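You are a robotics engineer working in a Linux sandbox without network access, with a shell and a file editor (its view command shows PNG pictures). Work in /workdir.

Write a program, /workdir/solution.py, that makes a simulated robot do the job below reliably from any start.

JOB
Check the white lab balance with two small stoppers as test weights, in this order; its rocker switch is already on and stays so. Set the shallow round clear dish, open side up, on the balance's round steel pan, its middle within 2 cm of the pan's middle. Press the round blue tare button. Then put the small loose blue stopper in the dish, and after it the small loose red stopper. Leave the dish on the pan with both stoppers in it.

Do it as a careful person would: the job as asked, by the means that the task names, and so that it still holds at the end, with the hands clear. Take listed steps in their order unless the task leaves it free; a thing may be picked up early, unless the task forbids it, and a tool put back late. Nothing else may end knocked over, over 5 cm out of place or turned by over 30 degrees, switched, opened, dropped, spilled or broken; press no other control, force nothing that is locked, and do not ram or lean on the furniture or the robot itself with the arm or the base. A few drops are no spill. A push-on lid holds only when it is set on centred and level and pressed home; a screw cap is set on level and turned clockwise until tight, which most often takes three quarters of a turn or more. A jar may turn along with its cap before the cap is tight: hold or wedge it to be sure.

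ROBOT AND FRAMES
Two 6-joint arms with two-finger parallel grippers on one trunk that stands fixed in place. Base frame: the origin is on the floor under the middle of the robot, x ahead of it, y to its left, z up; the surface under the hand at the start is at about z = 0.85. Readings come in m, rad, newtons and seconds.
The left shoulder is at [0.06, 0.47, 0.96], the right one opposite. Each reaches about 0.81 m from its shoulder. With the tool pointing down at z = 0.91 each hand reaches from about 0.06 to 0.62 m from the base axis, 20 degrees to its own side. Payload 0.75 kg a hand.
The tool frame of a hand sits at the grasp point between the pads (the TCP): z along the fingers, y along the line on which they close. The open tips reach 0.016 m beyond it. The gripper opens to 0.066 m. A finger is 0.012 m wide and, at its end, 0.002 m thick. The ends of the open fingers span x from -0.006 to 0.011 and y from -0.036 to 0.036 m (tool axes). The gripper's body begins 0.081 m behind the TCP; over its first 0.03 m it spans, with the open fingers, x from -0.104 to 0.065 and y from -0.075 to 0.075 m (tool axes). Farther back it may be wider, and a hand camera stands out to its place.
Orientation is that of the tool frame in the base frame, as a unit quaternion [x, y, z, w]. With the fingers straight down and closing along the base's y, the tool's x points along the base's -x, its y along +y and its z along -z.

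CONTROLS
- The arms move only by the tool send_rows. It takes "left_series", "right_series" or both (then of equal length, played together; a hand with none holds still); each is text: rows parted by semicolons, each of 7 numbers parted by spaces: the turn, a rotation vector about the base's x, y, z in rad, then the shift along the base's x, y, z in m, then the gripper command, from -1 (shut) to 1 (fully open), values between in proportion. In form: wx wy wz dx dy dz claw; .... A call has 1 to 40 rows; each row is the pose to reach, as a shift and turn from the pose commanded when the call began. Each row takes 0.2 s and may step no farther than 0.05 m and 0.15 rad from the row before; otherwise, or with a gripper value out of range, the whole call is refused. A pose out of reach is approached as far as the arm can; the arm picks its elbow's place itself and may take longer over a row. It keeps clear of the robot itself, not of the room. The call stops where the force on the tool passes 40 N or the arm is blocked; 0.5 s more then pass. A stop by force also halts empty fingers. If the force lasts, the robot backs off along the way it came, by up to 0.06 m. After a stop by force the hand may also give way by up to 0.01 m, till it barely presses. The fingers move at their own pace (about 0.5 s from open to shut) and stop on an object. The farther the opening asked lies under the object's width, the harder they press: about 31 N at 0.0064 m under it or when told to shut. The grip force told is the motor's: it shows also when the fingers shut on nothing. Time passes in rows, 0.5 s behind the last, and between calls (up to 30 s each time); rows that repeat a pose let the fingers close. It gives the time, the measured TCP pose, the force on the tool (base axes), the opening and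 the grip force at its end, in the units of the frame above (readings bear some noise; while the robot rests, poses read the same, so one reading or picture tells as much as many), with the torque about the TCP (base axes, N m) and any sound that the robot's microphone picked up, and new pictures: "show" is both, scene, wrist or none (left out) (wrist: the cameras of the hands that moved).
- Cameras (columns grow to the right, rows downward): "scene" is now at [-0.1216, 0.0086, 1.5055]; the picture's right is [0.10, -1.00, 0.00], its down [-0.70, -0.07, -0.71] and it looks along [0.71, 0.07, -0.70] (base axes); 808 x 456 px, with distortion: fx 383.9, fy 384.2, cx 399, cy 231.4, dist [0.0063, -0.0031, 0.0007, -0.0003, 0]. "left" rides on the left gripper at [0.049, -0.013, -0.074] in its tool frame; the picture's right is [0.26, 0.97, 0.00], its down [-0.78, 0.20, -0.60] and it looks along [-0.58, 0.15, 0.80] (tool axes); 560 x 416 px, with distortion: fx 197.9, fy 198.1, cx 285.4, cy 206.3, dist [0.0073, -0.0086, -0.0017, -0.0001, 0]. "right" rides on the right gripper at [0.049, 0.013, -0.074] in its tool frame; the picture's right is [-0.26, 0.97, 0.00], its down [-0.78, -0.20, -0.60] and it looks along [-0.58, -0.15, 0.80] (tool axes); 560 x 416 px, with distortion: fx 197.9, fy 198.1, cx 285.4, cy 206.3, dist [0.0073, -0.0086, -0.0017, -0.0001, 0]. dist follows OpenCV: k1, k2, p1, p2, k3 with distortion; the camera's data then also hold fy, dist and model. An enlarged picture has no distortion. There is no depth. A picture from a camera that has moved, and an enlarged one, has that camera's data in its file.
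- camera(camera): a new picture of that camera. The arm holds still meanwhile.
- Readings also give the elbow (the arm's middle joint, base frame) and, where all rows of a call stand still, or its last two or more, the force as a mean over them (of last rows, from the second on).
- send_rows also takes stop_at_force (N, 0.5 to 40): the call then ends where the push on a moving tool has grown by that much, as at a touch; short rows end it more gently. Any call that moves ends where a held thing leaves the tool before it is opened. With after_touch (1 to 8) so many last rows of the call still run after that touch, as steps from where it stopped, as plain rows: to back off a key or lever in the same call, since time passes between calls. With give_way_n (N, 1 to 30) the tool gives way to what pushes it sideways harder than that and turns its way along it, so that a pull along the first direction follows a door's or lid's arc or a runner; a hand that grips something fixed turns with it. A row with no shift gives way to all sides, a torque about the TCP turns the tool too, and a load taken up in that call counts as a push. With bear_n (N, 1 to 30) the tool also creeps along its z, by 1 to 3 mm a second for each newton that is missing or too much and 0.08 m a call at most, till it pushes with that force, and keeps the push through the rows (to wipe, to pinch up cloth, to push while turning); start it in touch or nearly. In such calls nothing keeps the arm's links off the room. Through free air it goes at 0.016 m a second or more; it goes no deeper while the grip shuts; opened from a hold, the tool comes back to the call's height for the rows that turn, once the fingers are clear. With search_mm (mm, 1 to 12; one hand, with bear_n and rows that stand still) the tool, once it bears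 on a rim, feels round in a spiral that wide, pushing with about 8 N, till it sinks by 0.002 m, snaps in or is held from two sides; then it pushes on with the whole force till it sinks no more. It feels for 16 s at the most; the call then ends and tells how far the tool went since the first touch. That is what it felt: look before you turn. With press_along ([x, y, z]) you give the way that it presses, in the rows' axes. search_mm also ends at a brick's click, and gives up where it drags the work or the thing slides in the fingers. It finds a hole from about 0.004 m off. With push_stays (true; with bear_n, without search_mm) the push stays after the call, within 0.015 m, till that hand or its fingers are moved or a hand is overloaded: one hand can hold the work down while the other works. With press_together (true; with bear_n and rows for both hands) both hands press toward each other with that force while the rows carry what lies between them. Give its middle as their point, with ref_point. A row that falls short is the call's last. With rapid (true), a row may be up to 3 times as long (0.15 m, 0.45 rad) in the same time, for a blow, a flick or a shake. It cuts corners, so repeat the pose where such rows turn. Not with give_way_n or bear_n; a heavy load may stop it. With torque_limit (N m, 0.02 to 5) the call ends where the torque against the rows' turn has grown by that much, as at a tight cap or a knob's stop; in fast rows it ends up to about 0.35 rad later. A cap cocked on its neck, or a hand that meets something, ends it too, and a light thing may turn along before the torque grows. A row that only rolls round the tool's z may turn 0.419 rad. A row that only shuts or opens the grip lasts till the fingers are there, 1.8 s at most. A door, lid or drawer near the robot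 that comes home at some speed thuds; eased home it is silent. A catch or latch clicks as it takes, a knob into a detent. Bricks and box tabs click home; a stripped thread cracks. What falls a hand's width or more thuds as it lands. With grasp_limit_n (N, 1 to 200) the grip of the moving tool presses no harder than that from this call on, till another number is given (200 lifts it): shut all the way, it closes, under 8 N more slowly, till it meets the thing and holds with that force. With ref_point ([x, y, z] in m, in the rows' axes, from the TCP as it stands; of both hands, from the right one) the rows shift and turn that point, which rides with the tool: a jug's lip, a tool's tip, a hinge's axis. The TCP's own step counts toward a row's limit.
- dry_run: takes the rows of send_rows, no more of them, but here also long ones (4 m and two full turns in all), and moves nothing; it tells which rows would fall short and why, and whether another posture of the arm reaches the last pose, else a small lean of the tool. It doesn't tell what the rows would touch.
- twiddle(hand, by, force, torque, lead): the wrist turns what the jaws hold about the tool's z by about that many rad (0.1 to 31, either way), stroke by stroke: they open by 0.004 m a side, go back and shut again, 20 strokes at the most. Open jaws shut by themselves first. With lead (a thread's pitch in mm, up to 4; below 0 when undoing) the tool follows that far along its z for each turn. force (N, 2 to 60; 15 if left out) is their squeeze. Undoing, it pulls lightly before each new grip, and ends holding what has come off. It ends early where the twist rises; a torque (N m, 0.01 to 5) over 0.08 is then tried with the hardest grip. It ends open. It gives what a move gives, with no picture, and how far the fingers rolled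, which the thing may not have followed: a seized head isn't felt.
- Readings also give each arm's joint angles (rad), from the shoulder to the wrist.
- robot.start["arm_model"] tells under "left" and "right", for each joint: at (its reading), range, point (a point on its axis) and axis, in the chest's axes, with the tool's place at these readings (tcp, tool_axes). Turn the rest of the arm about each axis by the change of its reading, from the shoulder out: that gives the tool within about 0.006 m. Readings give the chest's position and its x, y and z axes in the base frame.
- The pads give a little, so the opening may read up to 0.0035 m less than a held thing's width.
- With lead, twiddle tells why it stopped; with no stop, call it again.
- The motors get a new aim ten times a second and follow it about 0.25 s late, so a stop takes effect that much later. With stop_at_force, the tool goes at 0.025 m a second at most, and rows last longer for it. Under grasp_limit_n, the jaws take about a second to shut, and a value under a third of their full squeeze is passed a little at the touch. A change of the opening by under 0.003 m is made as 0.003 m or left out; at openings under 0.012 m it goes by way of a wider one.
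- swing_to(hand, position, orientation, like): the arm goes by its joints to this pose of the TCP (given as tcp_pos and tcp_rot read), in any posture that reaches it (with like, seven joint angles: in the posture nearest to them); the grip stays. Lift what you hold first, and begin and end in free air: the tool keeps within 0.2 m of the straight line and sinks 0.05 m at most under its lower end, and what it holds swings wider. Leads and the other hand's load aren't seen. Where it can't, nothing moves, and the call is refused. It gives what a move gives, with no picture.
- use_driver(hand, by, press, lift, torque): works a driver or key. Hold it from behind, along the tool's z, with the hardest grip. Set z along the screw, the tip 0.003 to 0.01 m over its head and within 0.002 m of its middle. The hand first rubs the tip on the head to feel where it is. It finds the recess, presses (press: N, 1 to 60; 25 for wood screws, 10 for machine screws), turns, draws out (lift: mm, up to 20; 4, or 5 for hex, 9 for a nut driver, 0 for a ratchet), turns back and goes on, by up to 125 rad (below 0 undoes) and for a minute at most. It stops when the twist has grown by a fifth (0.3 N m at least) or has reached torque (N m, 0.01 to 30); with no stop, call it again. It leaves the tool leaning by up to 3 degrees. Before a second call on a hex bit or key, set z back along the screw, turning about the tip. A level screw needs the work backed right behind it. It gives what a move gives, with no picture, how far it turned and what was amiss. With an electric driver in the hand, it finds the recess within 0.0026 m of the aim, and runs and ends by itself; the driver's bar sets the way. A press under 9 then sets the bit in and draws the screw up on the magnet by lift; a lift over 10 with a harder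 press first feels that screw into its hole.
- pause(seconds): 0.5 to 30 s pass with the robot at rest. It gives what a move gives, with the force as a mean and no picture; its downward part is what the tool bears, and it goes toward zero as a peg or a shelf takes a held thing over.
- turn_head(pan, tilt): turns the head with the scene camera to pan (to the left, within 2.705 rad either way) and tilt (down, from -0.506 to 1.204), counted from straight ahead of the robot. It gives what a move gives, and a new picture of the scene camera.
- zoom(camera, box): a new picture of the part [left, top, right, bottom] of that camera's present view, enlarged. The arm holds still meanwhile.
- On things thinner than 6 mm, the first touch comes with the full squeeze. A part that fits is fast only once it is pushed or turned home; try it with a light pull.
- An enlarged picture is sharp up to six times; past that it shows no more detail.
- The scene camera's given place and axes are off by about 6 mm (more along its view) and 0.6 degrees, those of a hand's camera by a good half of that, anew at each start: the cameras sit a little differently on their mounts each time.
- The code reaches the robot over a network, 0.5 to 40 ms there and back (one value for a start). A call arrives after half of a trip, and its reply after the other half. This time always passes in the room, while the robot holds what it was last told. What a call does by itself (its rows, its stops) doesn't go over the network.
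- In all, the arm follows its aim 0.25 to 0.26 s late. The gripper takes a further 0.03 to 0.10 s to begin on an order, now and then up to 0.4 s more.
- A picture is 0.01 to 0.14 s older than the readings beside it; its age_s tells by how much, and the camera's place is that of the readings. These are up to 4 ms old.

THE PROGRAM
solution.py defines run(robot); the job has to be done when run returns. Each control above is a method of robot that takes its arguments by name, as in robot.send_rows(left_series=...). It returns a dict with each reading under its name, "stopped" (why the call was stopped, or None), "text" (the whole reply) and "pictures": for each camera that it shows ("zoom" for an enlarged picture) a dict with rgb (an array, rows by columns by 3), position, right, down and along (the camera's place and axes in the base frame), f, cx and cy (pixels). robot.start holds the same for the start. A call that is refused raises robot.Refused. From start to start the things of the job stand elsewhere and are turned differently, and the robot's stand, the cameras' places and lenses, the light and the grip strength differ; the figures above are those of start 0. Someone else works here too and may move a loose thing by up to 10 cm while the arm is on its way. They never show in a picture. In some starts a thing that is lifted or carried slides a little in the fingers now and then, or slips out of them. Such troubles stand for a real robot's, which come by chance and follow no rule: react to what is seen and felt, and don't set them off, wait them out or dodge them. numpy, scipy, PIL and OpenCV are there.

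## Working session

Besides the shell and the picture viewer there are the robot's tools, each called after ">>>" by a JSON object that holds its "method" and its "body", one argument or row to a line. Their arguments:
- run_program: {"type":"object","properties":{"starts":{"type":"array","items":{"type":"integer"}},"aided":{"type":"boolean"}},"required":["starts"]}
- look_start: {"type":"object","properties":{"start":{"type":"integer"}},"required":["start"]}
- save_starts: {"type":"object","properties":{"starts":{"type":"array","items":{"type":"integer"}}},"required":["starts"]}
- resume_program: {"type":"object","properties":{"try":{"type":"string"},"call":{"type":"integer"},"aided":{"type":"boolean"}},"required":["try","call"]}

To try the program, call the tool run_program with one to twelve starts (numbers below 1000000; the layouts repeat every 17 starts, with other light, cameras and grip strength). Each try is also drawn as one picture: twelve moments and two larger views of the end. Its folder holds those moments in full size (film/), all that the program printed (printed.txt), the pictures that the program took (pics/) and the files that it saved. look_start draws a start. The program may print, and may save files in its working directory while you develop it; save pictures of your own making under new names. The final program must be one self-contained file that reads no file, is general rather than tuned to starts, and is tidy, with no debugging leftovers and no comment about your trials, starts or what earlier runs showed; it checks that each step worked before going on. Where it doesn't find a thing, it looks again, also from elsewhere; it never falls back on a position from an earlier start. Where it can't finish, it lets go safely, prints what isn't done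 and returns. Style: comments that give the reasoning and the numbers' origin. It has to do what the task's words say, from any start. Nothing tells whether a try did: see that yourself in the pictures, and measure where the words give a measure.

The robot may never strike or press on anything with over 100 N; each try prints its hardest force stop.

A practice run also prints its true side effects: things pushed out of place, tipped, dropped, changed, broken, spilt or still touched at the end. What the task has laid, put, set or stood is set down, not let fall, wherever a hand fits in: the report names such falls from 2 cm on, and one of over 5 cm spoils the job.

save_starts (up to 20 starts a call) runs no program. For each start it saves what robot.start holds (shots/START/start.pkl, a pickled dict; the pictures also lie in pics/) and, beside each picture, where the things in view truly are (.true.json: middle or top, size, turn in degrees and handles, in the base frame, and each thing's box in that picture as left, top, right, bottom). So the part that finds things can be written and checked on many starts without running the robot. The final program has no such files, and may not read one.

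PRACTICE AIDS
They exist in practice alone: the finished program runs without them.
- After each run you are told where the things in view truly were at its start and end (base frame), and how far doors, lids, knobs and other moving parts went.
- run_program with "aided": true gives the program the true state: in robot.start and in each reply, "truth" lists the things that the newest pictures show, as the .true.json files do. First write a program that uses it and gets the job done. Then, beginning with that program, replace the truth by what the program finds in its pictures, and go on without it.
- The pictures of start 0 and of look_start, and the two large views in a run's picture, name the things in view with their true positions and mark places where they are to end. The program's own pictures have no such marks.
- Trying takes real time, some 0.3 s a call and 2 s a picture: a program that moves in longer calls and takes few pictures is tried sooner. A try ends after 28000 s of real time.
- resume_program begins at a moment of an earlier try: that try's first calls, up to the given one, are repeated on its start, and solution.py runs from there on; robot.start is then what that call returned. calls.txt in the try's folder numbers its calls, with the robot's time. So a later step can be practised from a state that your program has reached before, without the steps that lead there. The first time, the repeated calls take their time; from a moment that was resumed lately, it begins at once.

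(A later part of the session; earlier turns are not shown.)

View /tmp/m0.png

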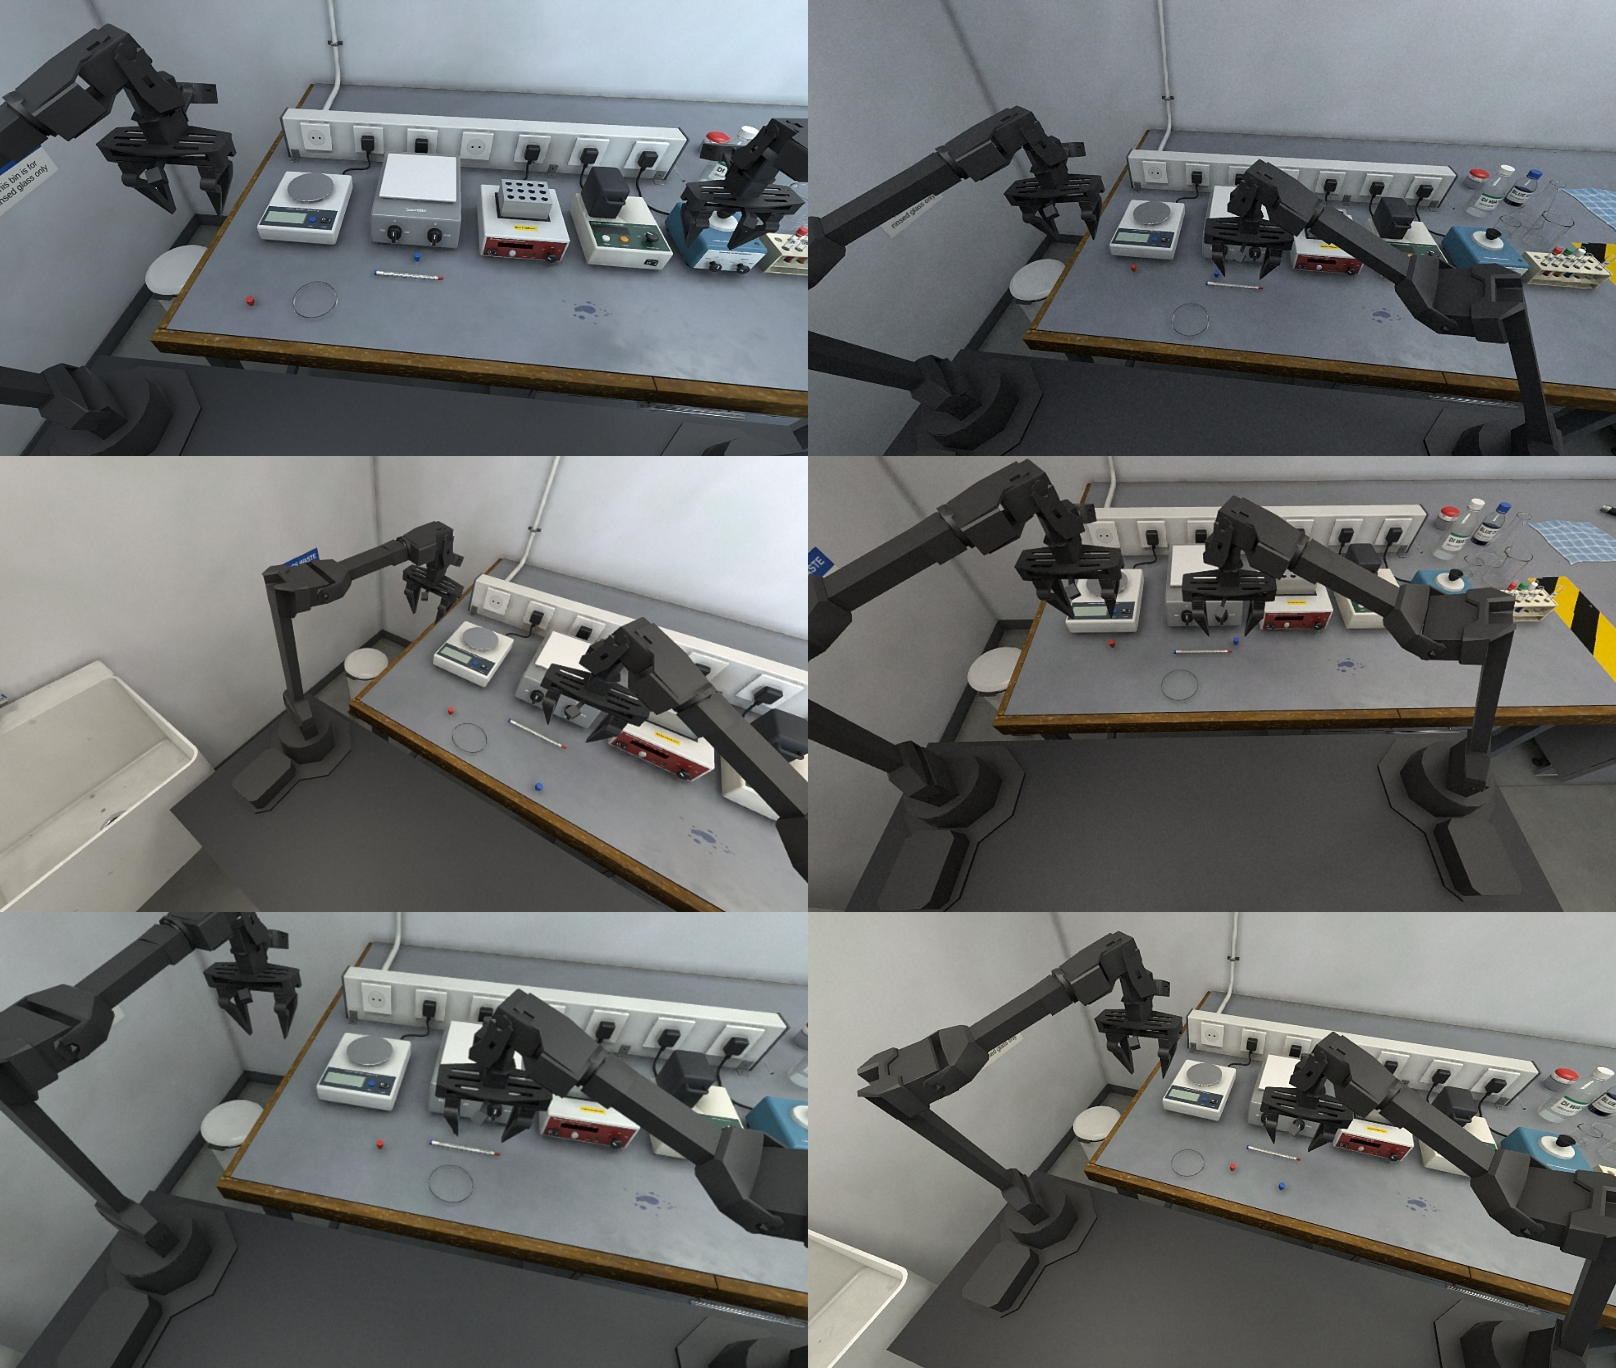

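View /tmp/m1.png

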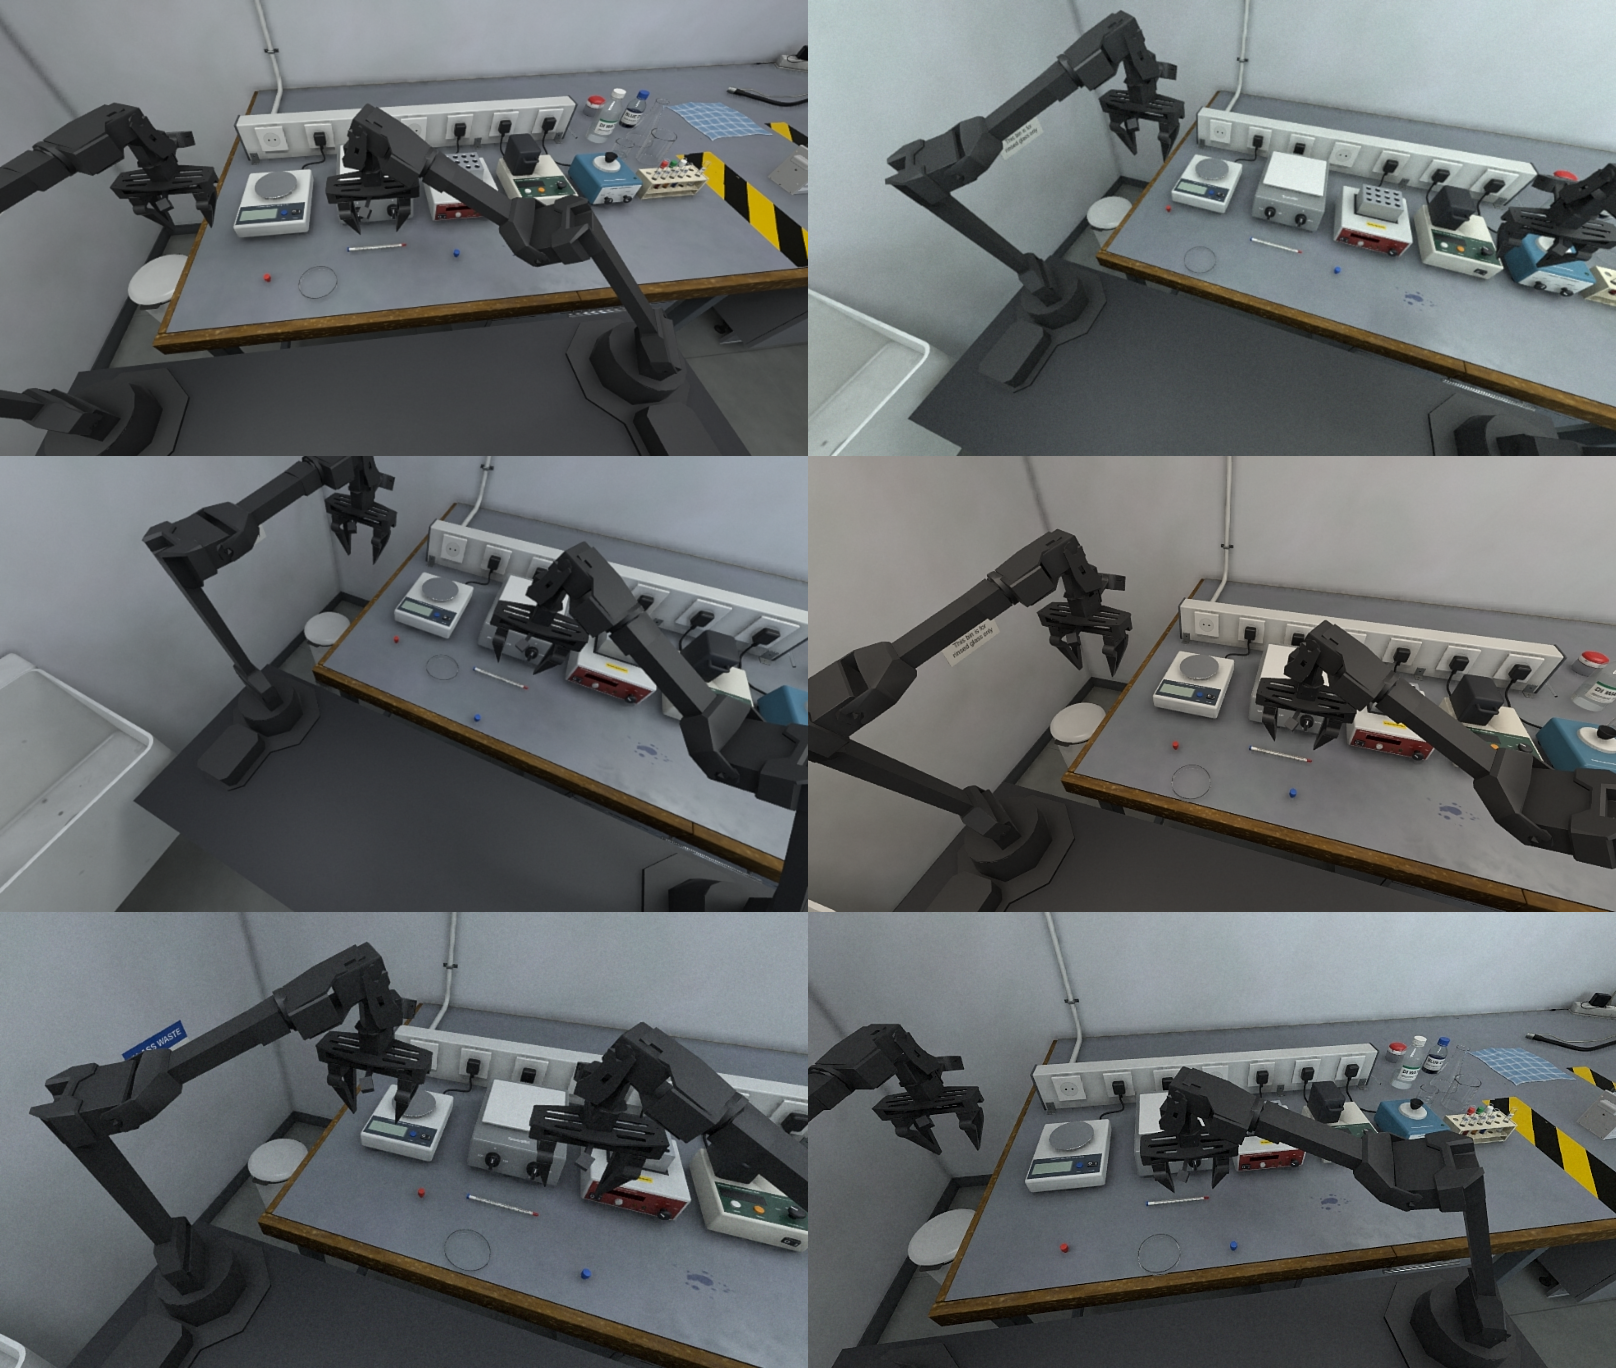

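View /tmp/m2.png

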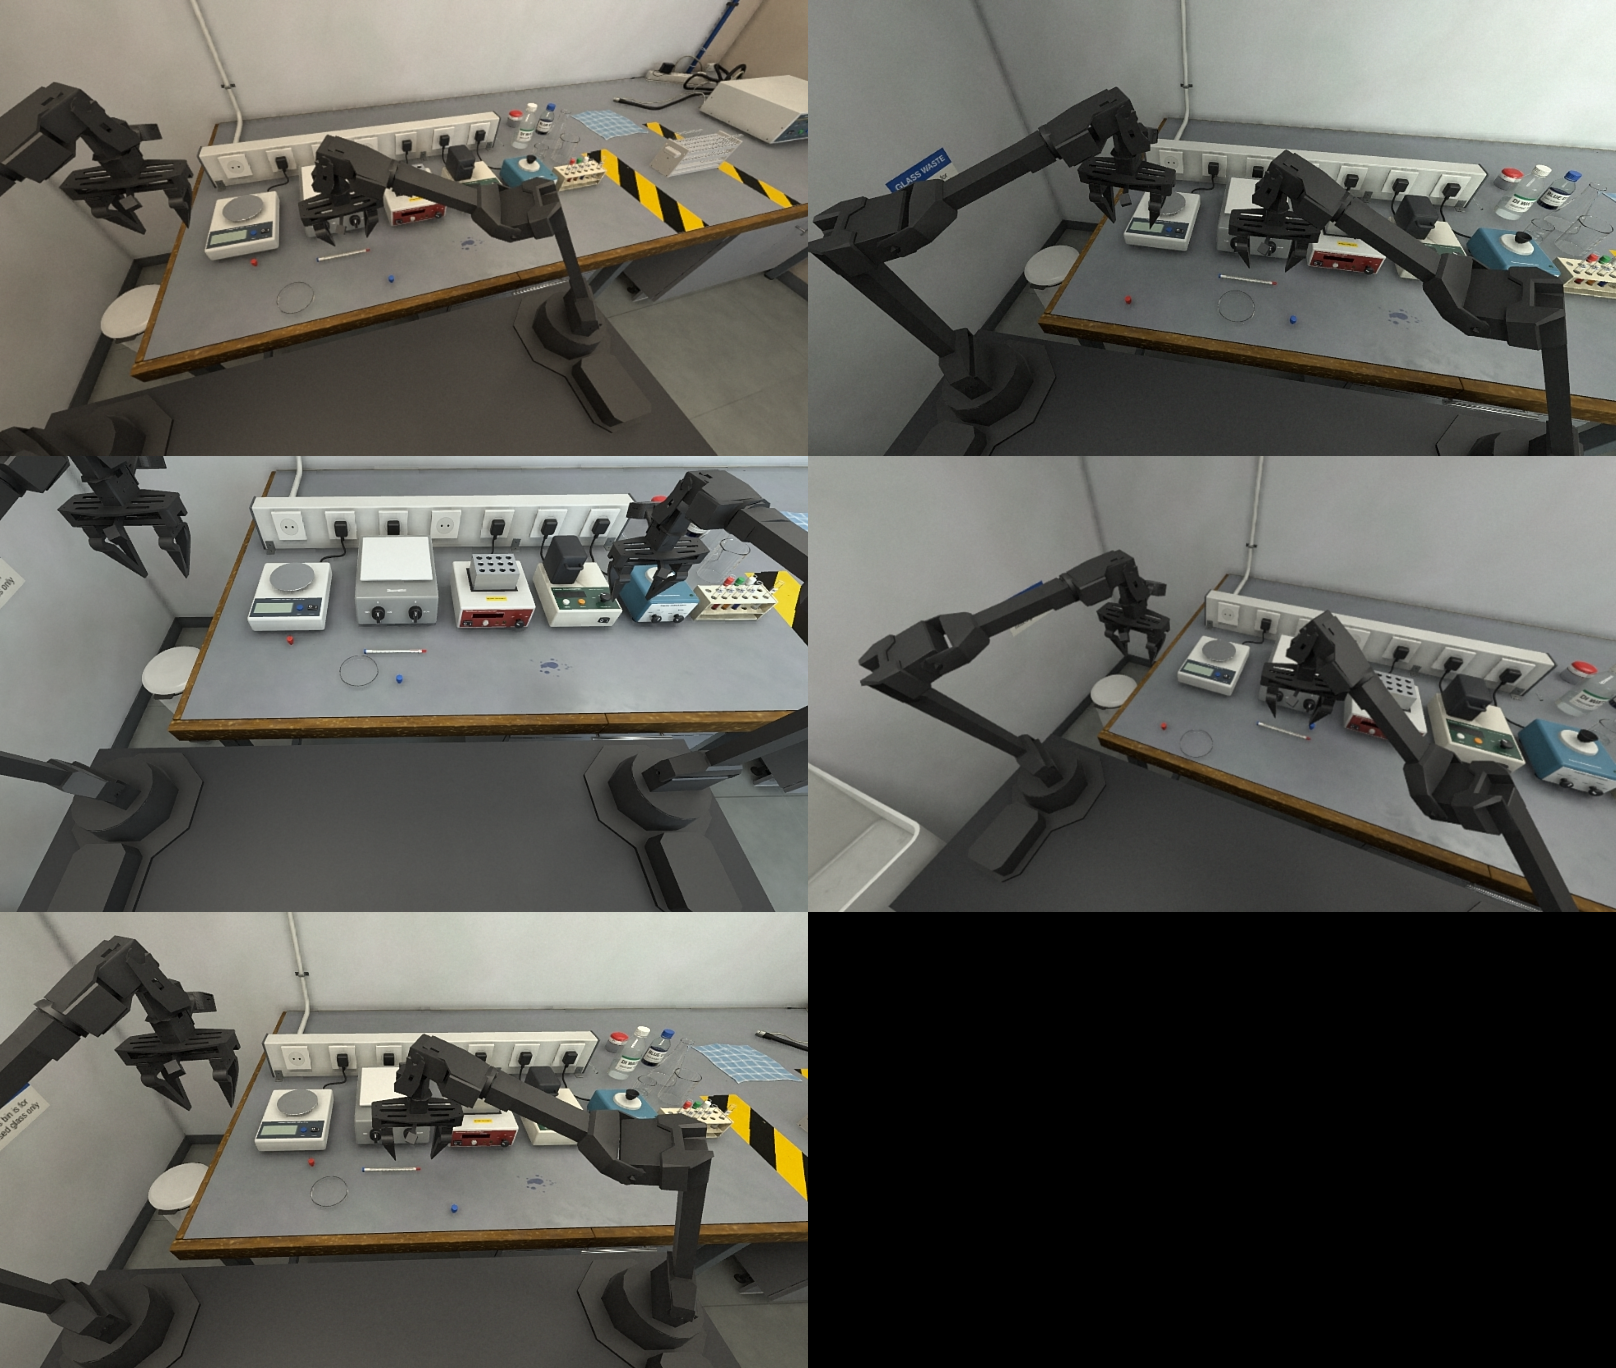

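```bash
mkdir -p /workdir/dev; cd /workdir; cat > dev/base.py <<'EOF'
import pickle, math
import numpy as np
from scipy.spatial.transform import Rotation as Rot

SH = {'left': np.array([0.06, 0.47, 0.96]), 'right': np.array([0.06, -0.47, 0.96])}
LOG = []
def rec(tag, r):
    LOG.append((tag, dict(r)))
    return r
def dump():
    pickle.dump(LOG, open('log.pkl', 'wb'))
def tool_rot(yaw, tilt=0.0, roll=0.0):
    down = Rot.from_matrix([[-1, 0, 0], [0, 1, 0], [0, 0, -1]])
    return Rot.from_euler('z', yaw) * Rot.from_euler('y', -tilt) * down * Rot.from_euler('z', roll)
def azim(hand, p):
    d = np.asarray(p)[:2] - SH[hand][:2]
    return math.atan2(d[1], d[0])
class Arm:
    def __init__(s, robot, hand):
        s.robot, s.hand = robot, hand
        s.r = robot.start
        s.claw = 1.0
        s.cp, s.cr = s.pos.copy(), s.rot
    @property
    def pos(s): return np.array(s.r[s.hand + '_tcp_pos'])
    @property
    def rot(s): return Rot.from_quat(s.r[s.hand + '_tcp_rot'])
    def go(s, p, R=None, claw=None, step=0.04, hold=0, tag='', rel=False, **kw):
        p0, R0 = (s.pos, s.rot) if rel else (s.cp, s.cr)
        dp = np.asarray(p) - p0
        w = np.zeros(3) if R is None else (R * R0.inv()).as_rotvec()
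        n = max(1, int(math.ceil(max(np.linalg.norm(dp) / step, np.linalg.norm(w) / 0.13))))
        if claw is not None: s.claw = claw
        rows = [np.r_[w * k / n, dp * k / n, s.claw] for k in list(range(1, n + 1)) + [n] * hold]
        txt = '; '.join(' '.join('%.5f' % v for v in r) for r in rows)
        s.r = rec(tag, s.robot.send_rows(**{s.hand + '_series': txt}, **kw))
        s.cp = s.cp + dp; s.cr = Rot.from_rotvec(w) * s.cr
        print(tag, 't=%.1f' % s.r['time_s'], 'cmd', s.cp.round(4), 'err mm', ((s.pos - s.cp) * 1000).round(1), 'rot err', np.degrees((s.rot * s.cr.inv()).as_rotvec()).round(1),
              'F', s.r[s.hand + '_wrist_force'], 'w', s.r[s.hand + '_width'], s.r[s.hand + '_finger_force'], s.r['stopped'])
        return s.r
def project(pic, P):
    d = np.asarray(P) - pic['position']
    z = d @ pic['along']
    return np.stack([pic['cx'] + pic['f'] * (d @ pic['right']) / z, pic['cy'] + pic.get('fy', pic['f']) * (d @ pic['down']) / z], -1)
def truth(r, name):
    t = r['truth']
    t = t['things'] if isinstance(t, dict) else t
    return [x for x in t if x['name'] == name]
EOF
cat dev/base.py > solution.py; cat >> solution.py <<'EOF'
def run(robot):
    try: main(robot)
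    finally: dump()
def main(robot):
    rec('start', robot.start)
    print(type(robot.start['truth']))
    dish = np.array(truth(robot.start, 'petri dish')[0]['centre'])
    st = [np.array(x['centre']) for x in truth(robot.start, 'spare stopper')]
    L, R = Arm(robot, 'left'), Arm(robot, 'right')
    R.go([0.3, -0.45, 1.15], tool_rot(0), tag='park R')
    L.go([0.3, 0.47, 1.15], tool_rot(0), tag='park L')
    r = rec('head', robot.turn_head(pan=0.15, tilt=0.8))
    print(r['text'])
    pic = r['pictures']['scene']
    for tag, P, hw in [('bal', [0.57, 0.26, 0.9], 68), ('dish', dish, 68), ('wide', [0.35, 0.1, 0.85], 170)]:
        u, v = project(pic, P)
        r = rec('zoom ' + tag, robot.zoom(camera='scene', box=[int(u - hw), int(v - hw * .6), int(u + hw), int(v + hw * .6)]))
        print(r['text']); print({k: (v if k != 'rgb' else v.shape) for k, v in r['pictures']['zoom'].items()})
    t = math.radians(20)
    for z in (0.15, 0.08, 0.04):
        r = L.go(dish + [0, 0, z], tool_rot(azim('left', dish), t), claw=-0.2, tag='dish %g' % z, show='both')
    print(r['text'])
    r = rec('zoom hand', robot.zoom(camera='left', box=[140, 60, 420, 300]))
    print(r['text']); print({k: (v if k != 'rgb' else v.shape) for k, v in r['pictures']['zoom'].items()})
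    L.go(dish + [0, 0, 0.15], tag='up')
    red = st[1]
    for z in (0.15, 0.08, 0.04):
        r = L.go(red + [0, 0, z], tool_rot(azim('left', red), t), claw=0.2, tag='red %g' % z, show='wrist')
    L.go(red + [0, 0, 0.17], tag='up')
    b = np.array([0.51, 0.226, 0.907])
    for z in (0.12, 0.07, 0.04):
        r = L.go(b + [0, 0, z], tool_rot(azim('left', b), t), claw=-1, tag='button %g' % z, show='both')
    b = np.array([0.62, 0.26, 0.913])
    for z in (0.09, 0.05):
        r = L.go(b + [0, 0, z], tool_rot(azim('left', b), t), claw=-1, tag='pan %g' % z, show='both')
    print(robot.dry_run(left_series='0 0 0 0.1 0 0 1')['text'])
    p = L.cp.copy()
    for d in ([0, 0, .002], [0, 0, .004], [0, 0, .006], [0, 0, .004], [0,0,0.002], [0,0,0], [0,.002,0],[0,.004,0],[0,.006,0],[0,.004,0],[0,.002,0],[0,0,0],[-.002,0,0],[-.004,0,0],[-.006,0,0],[-.004,0,0],[-.002,0,0],[0,0,0]):
        L.go(p + d, tag='small')
EOF
```

```text
(no output)
```

>>> {"method": "run_program", "body": {
  "starts": [1],
  "aided": true
}}

```text
start 1: the program ran to its end; ended at 34 s after 39 calls; force stops 0; side effects: none; picture: runs/002_start1/film.png
truly, at the start (base frame, m): petri dish middle [0.292, 0.094, 0.857], turned 90.0 degrees; balance pan top [0.62, 0.26, 0.913], turned -90.0 degrees; balance tare button middle [0.51, 0.226, 0.904], slid to -0.0 (shut 0.0, open 0.002); spare stopper middle [0.439, 0.044, 0.859], turned 41.0 degrees; spare stopper middle [0.435, 0.272, 0.859], turned -101.0 degrees; glass thermometer middle [0.41, -0.005, 0.854], turned 0.0 degrees; hotplate stir dial middle [0.488, -0.055, 0.9], turned to 0.0 degrees (shut 0.0, open 180.0); hotplate heat dial middle [0.488, 0.035, 0.9], turned to 270.0 degrees (shut 270.0, open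 0.0); block heater power switch middle [0.478, -0.184, 0.878], turned to -9.0 degrees (shut -9.0, open 9.0); block heater timer button middle [0.477, -0.228, 0.878], slid to -0.0 (shut 0.0, open 0.002); balance power switch middle [0.51, 0.195, 0.903], turned to 9.0 degrees (shut -9.0, open 9.0); hotplate middle [0.63, -0.01, 0.9], turned -90.0 degrees; block heater temperature dial middle [0.468, -0.308, 0.883], turned to 0.0 degrees (shut 0.0, open 110.0); lab balance middle [0.585, 0.26, 0.878], turned -90.0 degrees; block heater middle [0.57, -0.25, 0.91], turned -90.0 degrees; balance pan middle [0.62, 0.26, 0.907], turned -90.0 degrees
truly, at the end (base frame, m): petri dish middle [0.292, 0.094, 0.857], turned 90.0 degrees; balance pan top [0.62, 0.26, 0.913], turned -90.0 degrees; balance tare button middle [0.51, 0.226, 0.904], slid to -0.0 (shut 0.0, open 0.002); spare stopper middle [0.439, 0.044, 0.859], turned 41.0 degrees; spare stopper middle [0.435, 0.272, 0.859], turned -101.0 degrees; balance pan middle [0.62, 0.26, 0.907], turned -90.0 degrees; lab balance middle [0.585, 0.26, 0.878], turned -90.0 degrees; balance power switch middle [0.51, 0.195, 0.903], turned to 9.0 degrees (shut -9.0, open 9.0); lab balance cord middle [0.764, 0.182, 0.861]; lab balance plug middle [0.818, 0.145, 0.928], turned -90.0 degrees; hotplate heat dial middle [0.488, 0.035, 0.9], turned to 270.0 degrees (shut 270.0, open 0.0); hotplate middle [0.63, -0.01, 0.9], turned -90.0 degrees; colorimeter read button middle [0.51, -0.461, 0.912], slid to -0.0 (shut 0.0, open 0.002); colorimeter zero button middle [0.51, -0.423, 0.912], slid to -0.0 (shut 0.0, open 0.002); colorimeter filter dial middle [0.514, -0.516, 0.921], turned to 0.0 degrees (shut 0.0, open 110.0); hotplate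 plug middle [0.818, -0.005, 0.928], turned -90.0 degrees
truly, parts that move: balance tare button slides from 0 (shut) to 2 (open) mm: -0 at the start, -0 to -0 on the way, -0 at the end; hotplate stir dial turns from 0 (shut) to 180 (open) degrees: 0 at the start, 0 to 0 on the way, 0 at the end; hotplate heat dial turns from 270 (shut) to 0 (open) degrees: 270 at the start, 270 to 270 on the way, 270 at the end; block heater power switch turns from -9 (shut) to 9 (open) degrees: -9 at the start, -9 to -9 on the way, -9 at the end; block heater timer button slides from 0 (shut) to 2 (open) mm: -0 at the start, -0 to -0 on the way, -0 at the end; balance power switch turns from -9 (shut) to 9 (open) degrees: 9 at the start, 9 to 9 on the way, 9 at the end; block heater temperature dial turns from 0 (shut) to 110 (open) degrees: 0 at the start, 0 to 0 on the way, 0 at the end; colorimeter filter dial turns from 0 (shut) to 110 (open) degrees: 0 at the start, 0 to 0 on the way, 0 at the end
.5  1.2] rot err [-0.5  0.2 -0.2] F [0.9, -1.9, 5.9] w 0.0 26.2 None
left hand would fall short: row 1 (row 1: the arm is stretched; short by 0.05 m and 0.0 rad; no clear posture reaches the last pose from here; it does with the tool turned by [-0.192, -0.489, 0.0] rad about the base axes)
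small t=21.6 cmd [0.62  0.26  0.965] err mm [-1.8 -0.6 -3. ] rot err [-0.6  0.4 -0.3] F [-19.9, 6.1, -4.1] w 0.0 25.9 None
small t=22.4 cmd [0.62  0.26  0.967] err mm [-2.4 -0.4 -5.1] rot err [-0.4  0.6 -0.3] F [-14.0, 5.1, -1.7] w 0.0 26.2 None
small t=23.1 cmd [0.62  0.26  0.969] err mm [-2.4 -0.3 -7.1] rot err [-0.4  0.6 -0.3] F [-11.7, 4.3, -3.5] w 0.0 26.0 None
small t=23.8 cmd [0.62  0.26  0.967] err mm [-2.4 -0.3 -5.2] rot err [-0.4  0.6 -0.3] F [-2.7, 0.6, 2.8] w 0.0 25.5 None
small t=24.5 cmd [0.62  0.26  0.965] err mm [-1.8 -0.6 -3.5] rot err [-0.5  0.5 -0.3] F [6.1, -2.1, 5.2] w 0.0 26.1 None
small t=25.3 cmd [0.62  0.26  0.963] err mm [-1.5 -0.5 -2.2] rot err [-0.5  0.4 -0.3] F [3.7, -2.1, 6.2] w 0.0 26.0 None
small t=26.1 cmd [0.62  0.262 0.963] err mm [-1.7 -1.2 -4.3] rot err [-0.3  0.5 -0.2] F [5.4, -2.8, 5.8] w 0.0 25.9 None
small t=26.8 cmd [0.62  0.264 0.963] err mm [-2.  -0.7 -6.6] rot err [-0.2  0.7 -0.3] F [8.4, -4.3, 5.5] w 0.0 25.9 None
small t=27.5 cmd [0.62  0.266 0.963] err mm [-2.4 -1.3 -8.3] rot err [-0.1  0.9 -0.3] F [10.3, -5.2, 3.9] w 0.0 25.8 None
small t=28.2 cmd [0.62  0.264 0.963] err mm [-2.3  0.9 -8.8] rot err [-0.1  0.9 -0.3] F [-2.4, 1.5, 0.4] w 0.0 25.8 None
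small t=28.9 cmd [0.62  0.262 0.963] err mm [-2.1  2.8 -8.6] rot err [-0.1  0.9 -0.2] F [-17.8, 6.8, -5.0] w 0.0 25.7 None
small t=29.6 cmd [0.62  0.26  0.963] err mm [-2.4  2.7 -8. ] rot err [-0.3  0.9 -0.2] F [-17.8, 7.4, -5.3] w 0.0 26.0 None
small t=30.3 cmd [0.618 0.26  0.963] err mm [-0.4  1.7 -7.5] rot err [-0.3  0.7 -0.2] F [4.6, -1.3, 3.0] w 0.0 25.3 None
small t=31.0 cmd [0.616 0.26  0.963] err mm [ -0.1   2.  -10.4] rot err [-0.2  1.2 -0.2] F [12.6, -4.3, 5.7] w 0.0 25.6 None
small t=31.7 cmd [0.614 0.26  0.963] err mm [ -1.    1.9 -16.7] rot err [-0.   1.7 -0.2] F [18.4, -5.8, 3.7] w 0.0 25.8 None
small t=32.4 cmd [0.616 0.26  0.963] err mm [ -2.1   1.6 -15.5] rot err [-0.   1.5 -0.2] F [-12.0, 5.2, -5.2] w 0.0 26.2 None
small t=33.1 cmd [0.618 0.26  0.963] err mm [ -2.9   1.  -12.9] rot err [-0.2  1.2 -0.2] F [-14.1, 5.6, -4.2] w 0.0 25.4 None
small t=33.9 cmd [0.62  0.26  0.963] err mm [-3.2  0.5 -8. ] rot err [-0.3  0.9 -0.2] F [-18.3, 5.7, -5.3] w 0.0 26.3 None
```

```bash
cd /workdir; ls runs/002_start1 runs/002_start1/pics; head -c 9000 runs/002_start1/printed.txt
```

```text
runs/002_start1:
calls.txt
film
film.png
log.pkl
pics
printed.txt
solution.py

runs/002_start1/pics:
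000_left.json
000_left.png
000_right.json
000_right.png
000_scene.json
000_scene.png
003_scene.json
003_scene.png
004_zoom.json
004_zoom.png
005_zoom.json
005_zoom.png
006_zoom.json
006_zoom.png
007_left.json
007_left.png
007_scene.json
007_scene.png
008_left.json
008_left.png
008_scene.json
008_scene.png
009_left.json
009_left.png
009_scene.json
009_scene.png
010_zoom.json
010_zoom.png
012_left.json
012_left.png
013_left.json
013_left.png
014_left.json
014_left.png
017_left.json
017_left.png
017_scene.json
017_scene.png
018_left.json
018_left.png
018_scene.json
018_scene.png
019_left.json
019_left.png
019_scene.json
019_scene.png
020_left.json
020_left.png
020_scene.json
020_scene.png
021_left.json
021_left.png
021_scene.json
021_scene.png
<class 'list'>
park R t=2.9 cmd [ 0.3  -0.45  1.15] err mm [ 2.5 -0.1  1.8] rot err [0.9 1.  0.1] F [2.3, 0.5, -6.9] w 0.0659 0.1 None
park L t=4.4 cmd [0.3  0.47 1.15] err mm [ 2.3 -1.4 -4.8] rot err [-0.2  1.3  0. ] F [1.8, 0.7, -7.3] w 0.0659 0.0 None
time_s: 5.5
left_tcp_pos: [0.3022, 0.4704, 1.1454]
left_tcp_rot: [-0.002, 1.0, -0.003, -0.011]
left_wrist_force: [3.4, -0.1, -5.9]
left_moment: [0.11, -0.29, 0.05]
left_width: 0.0659
left_finger_force: 0.0
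left_joint angles: [-0.005, -0.333, 0.0, 1.627, 0.005, 1.871, -0.002]
left_elbow: [0.0179, 0.4699, 1.2631]
right_tcp_pos: [0.3026, -0.4516, 1.1531]
right_tcp_rot: [0.0, 1.0, 0.008, -0.008]
right_wrist_force: [1.8, 1.8, -8.3]
right_moment: [-0.06, -0.39, -0.11]
right_width: 0.0659
right_finger_force: 0.1
right_joint angles: [0.061, -0.328, 0.0, 1.595, 0.017, 1.89, 0.066]
right_elbow: [0.02, -0.472, 1.263]
chest position: [-0.0, -0.0, 0.9601]
chest axes: [[1.0, 0.0, 0.0], [0.0, 1.0, 0.0], [0.0, 0.0, 1.0]]
head pan, tilt: [0.15, 0.799]
5.55 times; it has an f, cx and cy of its own
{'position': array([-0.1233,  0.0126,  1.5037]), 'right': array([ 0.149 , -0.9888,  0.    ]), 'down': array([-0.7092, -0.1069, -0.6968]), 'along': array([ 0.689 ,  0.1038, -0.7172]), 'f': 1744.7, 'cx': 670.2, 'cy': 412.9, 'age_s': 0.041, 'rgb': (455, 808, 3)}
5.56 times; it has an f, cx and cy of its own
{'position': array([-0.1233,  0.0126,  1.5037]), 'right': array([ 0.149 , -0.9888,  0.    ]), 'down': array([-0.7092, -0.1069, -0.6968]), 'along': array([ 0.689 ,  0.1038, -0.7172]), 'f': 1748.2, 'cx': 448.3, 'cy': -109.0, 'age_s': 0.027, 'rgb': (455, 808, 3)}
2.24 times; it has an f, cx and cy of its own
{'position': array([-0.1233,  0.0126,  1.5037]), 'right': array([ 0.149 , -0.9888,  0.    ]), 'down': array([-0.7092, -0.1069, -0.6968]), 'along': array([ 0.689 ,  0.1038, -0.7173]), 'f': 702.5, 'cx': 419.3, 'cy': 132.6, 'age_s': 0.047, 'rgb': (455, 808, 3)}
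dish 0.15 t=8.3 cmd [0.292 0.094 1.007] err mm [-1.3  4.8 -1.5] rot err [0.3 0.9 0.2] F [-5.9, 11.0, -3.2] w 0.026 0.0 None
dish 0.08 t=9.2 cmd [0.292 0.094 0.937] err mm [ 0.1 -0.2  3.5] rot err [-0.4  0.4 -0. ] F [0.2, 0.0, 5.3] w 0.026 0.0 None
dish 0.04 t=9.9 cmd [0.292 0.094 0.897] err mm [-0.4  0.8  4.1] rot err [-0.3  0.4 -0.1] F [-0.2, -0.4, 5.7] w 0.026 0.1 None
time_s: 9.9
left_tcp_pos: [0.2916, 0.0948, 0.9011]
left_tcp_rot: [0.48, 0.86, -0.089, 0.15]
left_wrist_force: [-0.2, -0.4, 5.7]
left_moment: [0.27, 0.1, -0.04]
left_width: 0.026
left_finger_force: 0.1
left_joint angles: [1.012, 0.19, 0.0, 1.922, 0.019, 0.679, -0.017]
left_elbow: [0.1208, 0.3719, 1.2428]
right_tcp_pos: [0.3025, -0.4516, 1.1543]
right_tcp_rot: [0.0, 1.0, 0.009, -0.006]
right_wrist_force: [2.9, 0.7, -3.4]
right_moment: [-0.03, -0.25, -0.03]
right_width: 0.0659
right_finger_force: 0.1
right_joint angles: [0.061, -0.328, 0.0, 1.592, 0.019, 1.89, 0.066]
right_elbow: [0.02, -0.472, 1.263]
left joints allow a turn about the tool's z of: [2.967, -2.967]
chest position: [-0.0, -0.0, 0.9601]
chest axes: [[1.0, 0.0, 0.0], [0.0, 1.0, 0.0], [0.0, 0.0, 1.0]]
head pan, tilt: [0.15, 0.799]
1.73 times; it has an f, cx and cy of its own
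{'position': array([0.2441, 0.1482, 0.9533]), 'right': array([ 0.6961,  0.7113, -0.0975]), 'down': array([ 0.4563, -0.3334,  0.825 ]), 'along': array([ 0.5543, -0.6187, -0.5567]), 'f': 341.6, 'cx': 289.2, 'cy': 251.5, 'age_s': 0.05, 'rgb': (414, 560, 3)}
up t=11.1 cmd [0.292 0.094 1.007] err mm [ -0.9   1.5 -18.2] rot err [ 1.6  1.7 -0.1] F [1.1, -2.5, -6.8] w 0.026 0.2 None
red 0.15 t=12.8 cmd [0.435 0.272 1.009] err mm [-2.6 -0.6 -6.1] rot err [-0.1  1.  -0.3] F [-5.4, 2.7, -5.6] w 0.04 0.1 None
red 0.08 t=13.7 cmd [0.435 0.272 0.939] err mm [-0.8  0.1  5. ] rot err [-0.7  0.1 -0.2] F [0.0, -1.4, 6.0] w 0.04 0.0 None
red 0.04 t=14.5 cmd [0.435 0.272 0.899] err mm [-0.7  0.5  4.3] rot err [-0.7 -0.  -0.3] F [0.7, -0.8, 7.0] w 0.04 0.0 None
up t=15.8 cmd [0.435 0.272 1.029] err mm [ -1.    1.3 -16.3] rot err [ 0.6  1.8 -0.2] F [3.5, 0.0, -8.3] w 0.04 0.0 None
button 0.12 t=16.9 cmd [0.51  0.226 1.027] err mm [-3.4  3.  -2.2] rot err [-0.3  0.5  0.1] F [-14.1, 8.3, -5.9] w 0.0 26.0 None
button 0.07 t=17.9 cmd [0.51  0.226 0.977] err mm [-0.7  1.7  3.7] rot err [-0.3  0.2  0.1] F [0.9, 0.2, 5.5] w 0.0 25.9 None
button 0.04 t=18.6 cmd [0.51  0.226 0.947] err mm [-0.9  1.6  3.3] rot err [-0.3  0.2  0.1] F [0.5, -0.4, 5.5] w 0.0 26.4 None
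pan 0.09 t=19.9 cmd [0.62  0.26  1.003] err mm [-3.1 -1.5 -3.5] rot err [-0.4  0.5 -0.5] F [-21.6, 8.4, -6.3] w 0.0 25.9 None
pan 0.05 t=20.9 cmd [0.62  0.26  0.963] err mm [-1.7 -0.5  1.2] rot err [-0.5  0.2 -0.2] F [0.9, -1.9, 5.9] w 0.0 26.2 None
left hand would fall short: row 1 (row 1: the arm is stretched; short by 0.05 m and 0.0 rad; no clear posture reaches the last pose from here; it does with the tool turned by [-0.192, -0.489, 0.0] rad about the base axes)
small t=21.6 cmd [0.62  0.26  0.965] err mm [-1.8 -0.6 -3. ] rot err [-0.6  0.4 -0.3] F [-19.9, 6.1, -4.1] w 0.0 25.9 None
small t=22.4 cmd [0.62  0.26  0.967] err mm [-2.4 -0.4 -5.1] rot err [-0.4  0.6 -0.3] F [-14.0, 5.1, -1.7] w 0.0 26.2 None
small t=23.1 cmd [0.62  0.26  0.969] err mm [-2.4 -0.3 -7.1] rot err [-0.4  0.6 -0.3] F [-11.7, 4.3, -3.5] w 0.0 26.0 None
small t=23.8 cmd [0.62  0.26  0.967] err mm [-2.4 -0.3 -5.2] rot err [-0.4  0.6 -0.3] F [-2.7, 0.6, 2.8] w 0.0 25.5 None
small t=24.5 cmd [0.62  0.26  0.965] err mm [-1.8 -0.6 -3.5] rot err [-0.5  0.5 -0.3] F [6.1, -2.1, 5.2] w 0.0 26.1 None
small t=25.3 cmd [0.62  0.26  0.963] err mm [-1.5 -0.5 -2.2] rot err [-0.5  0.4 -0.3] F [3.7, -2.1, 6.2] w 0.0 26.0 None
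small t=26.1 cmd [0.62  0.262 0.963] err mm [-1.7 -1.2 -4.3] rot err [-0.3  0.5 -0.2] F [5.4, -2.8, 5.8] w 0.0 25.9 None
small t=26.8 cmd [0.62  0.264 0.963] err mm [-2.  -0.7 -6.6] rot err [-0.2  0.7 -0.3] F [8.4, -4.3, 5.5] w 0.0 25.9 None
small t=27.5 cmd [0.62  0.266 0.963] err mm [-2.4 -1.3 -8.3] rot err [-0.1  0.9 -0.3] F [10.3, -5.2, 3.9] w 0.0 25.8 None
small t=28.2 cmd [0.62  0.264 0.963] err mm [-2.3  0.9 -8.8] rot err [-0.1  0.9 -0.3] F [-2.4, 1.5, 0.4] w 0.0 25.8 None
small t=28.9 cmd [0.62  0.262 0.963] err mm [-2.1  2.8 -8.6] rot err [-0.1  0.9 -0.2] F [-17.8, 6.8, -5.0] w 0.0 25.7 None
small t=29.6 cmd [0.62  0.26  0.963] err mm [-2.4  2.7 -8. ] rot err [-0.3  0.9 -0.2] F [-17.8, 7.4, -5.3] w 0.0 26.0 None
small t=30.3 cmd [0.618 0.26  0.963] err mm [-0.4  1.7 -7.5] rot err [-0.3  0.7 -0.2] F [4.6, -1.3, 3.0] w 0.0 25.3 None
small t=31.0 cmd [0.616 0.26  0.963] err mm [ -0.1   2.  -10.4] rot err [-0.2  1.2 -0.2] F [12.6, -4.3, 5.7] w 0.0 25.6 None
small t=31.7 cmd [0.614 0.26  0.963] err mm [ -1.    1.9 -16.7] rot err [-0.   1.7 -0.2] F [18.4, -5.8, 3.7] w 0.0 25.8 None
small t=32.4 cmd [0.616 0.26  0.963] err mm [ -2.1   1.6 -15.5] rot err [-0.   1.5 -0.2] F [-12.0, 5.2, -5.2] w 0.0 26.2 None
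small t=33.1 cmd [0.618 0.26  0.963] err mm [ -2.9   1.  -12.9] rot err [-0.2  1.2 -0.2] F [-14.1, 5.6, -4.2] w 0.0 25.4 None
small t=33.9 cmd [0.62  0.26  0.963] err mm [-3.2  0.5 -8. ] rot err [-0.3  0.9 -0.2] F [-18.3, 5.7, -5.3] w 0.0 26.3 None
```

View /workdir/runs/002_start1/film.png

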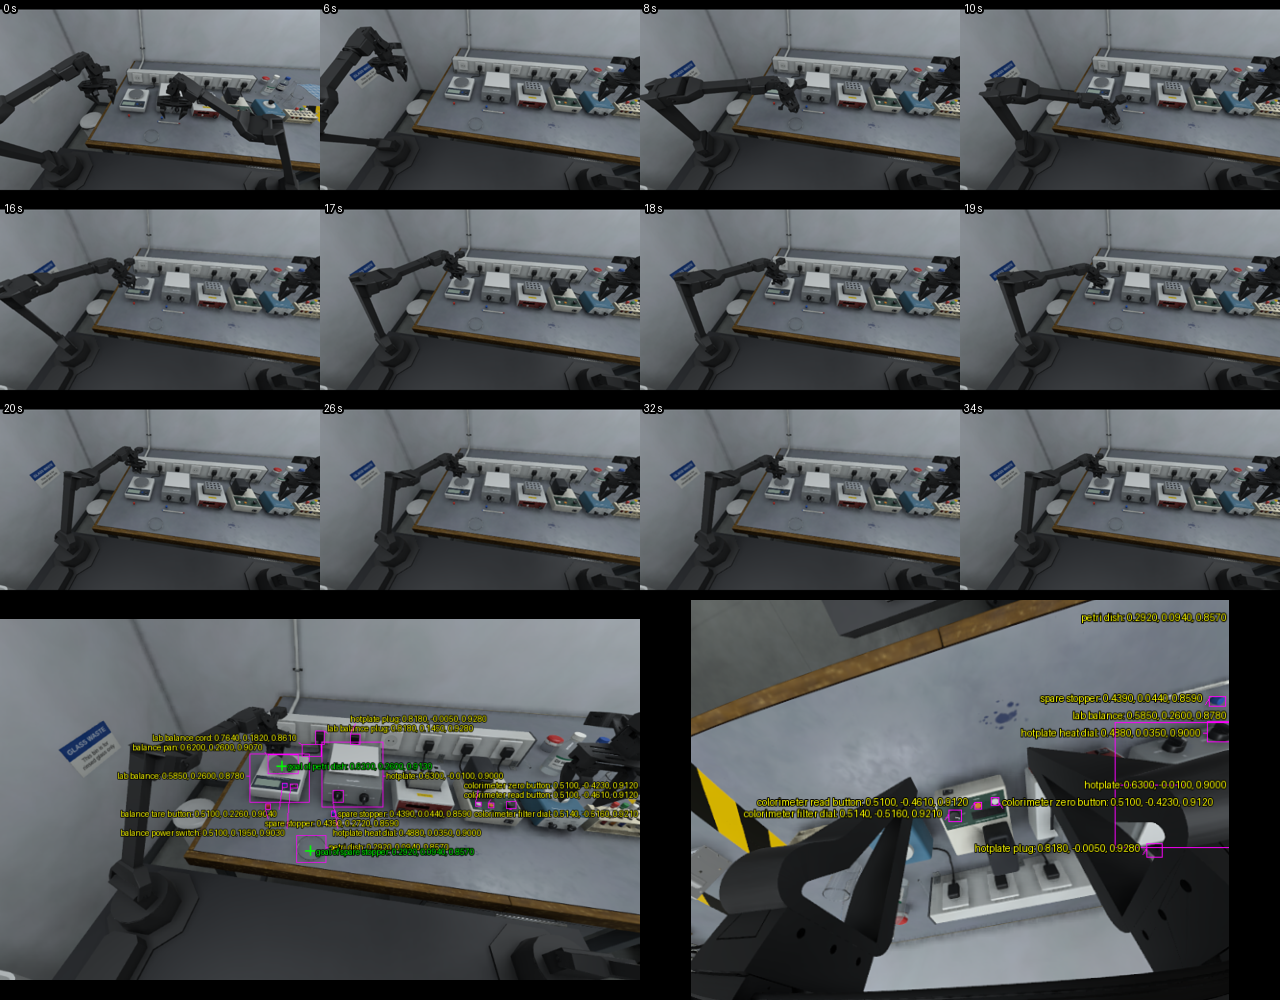

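```bash
cd /workdir; cat > dev/mont.py <<'EOF'
import sys
from PIL import Image, ImageDraw
def mont(files, out, cols, scale=1.0):
    ims=[Image.open(f).convert('RGB') for f in files]
    w=int(max(i.width for i in ims)*scale); h=int(max(i.height for i in ims)*scale)
    W=Image.new('RGB',(w*cols,h*((len(ims)+cols-1)//cols)))
    for j,(i,f) in enumerate(zip(ims,files)):
        i=i.resize((int(i.width*scale),int(i.height*scale)),Image.LANCZOS)
        ImageDraw.Draw(i).text((3,3),f.split('/')[-1],fill=(255,255,0))
        W.paste(i,((j%cols)*w,(j//cols)*h))
    W.save(out)
if __name__=='__main__':
    mont(sys.argv[4:], sys.argv[1], int(sys.argv[2]), float(sys.argv[3]))
EOF
P=runs/002_start1/pics; python3 dev/mont.py /tmp/a.png 2 1 $P/003_scene.png $P/004_zoom.png $P/005_zoom.png $P/006_zoom.png
python3 dev/mont.py /tmp/b.png 3 1 $P/007_left.png $P/008_left.png $P/009_left.png $P/012_left.png $P/013_left.png $P/014_left.png $P/017_left.png $P/019_left.png $P/021_left.png
```

```text
(no output)
```

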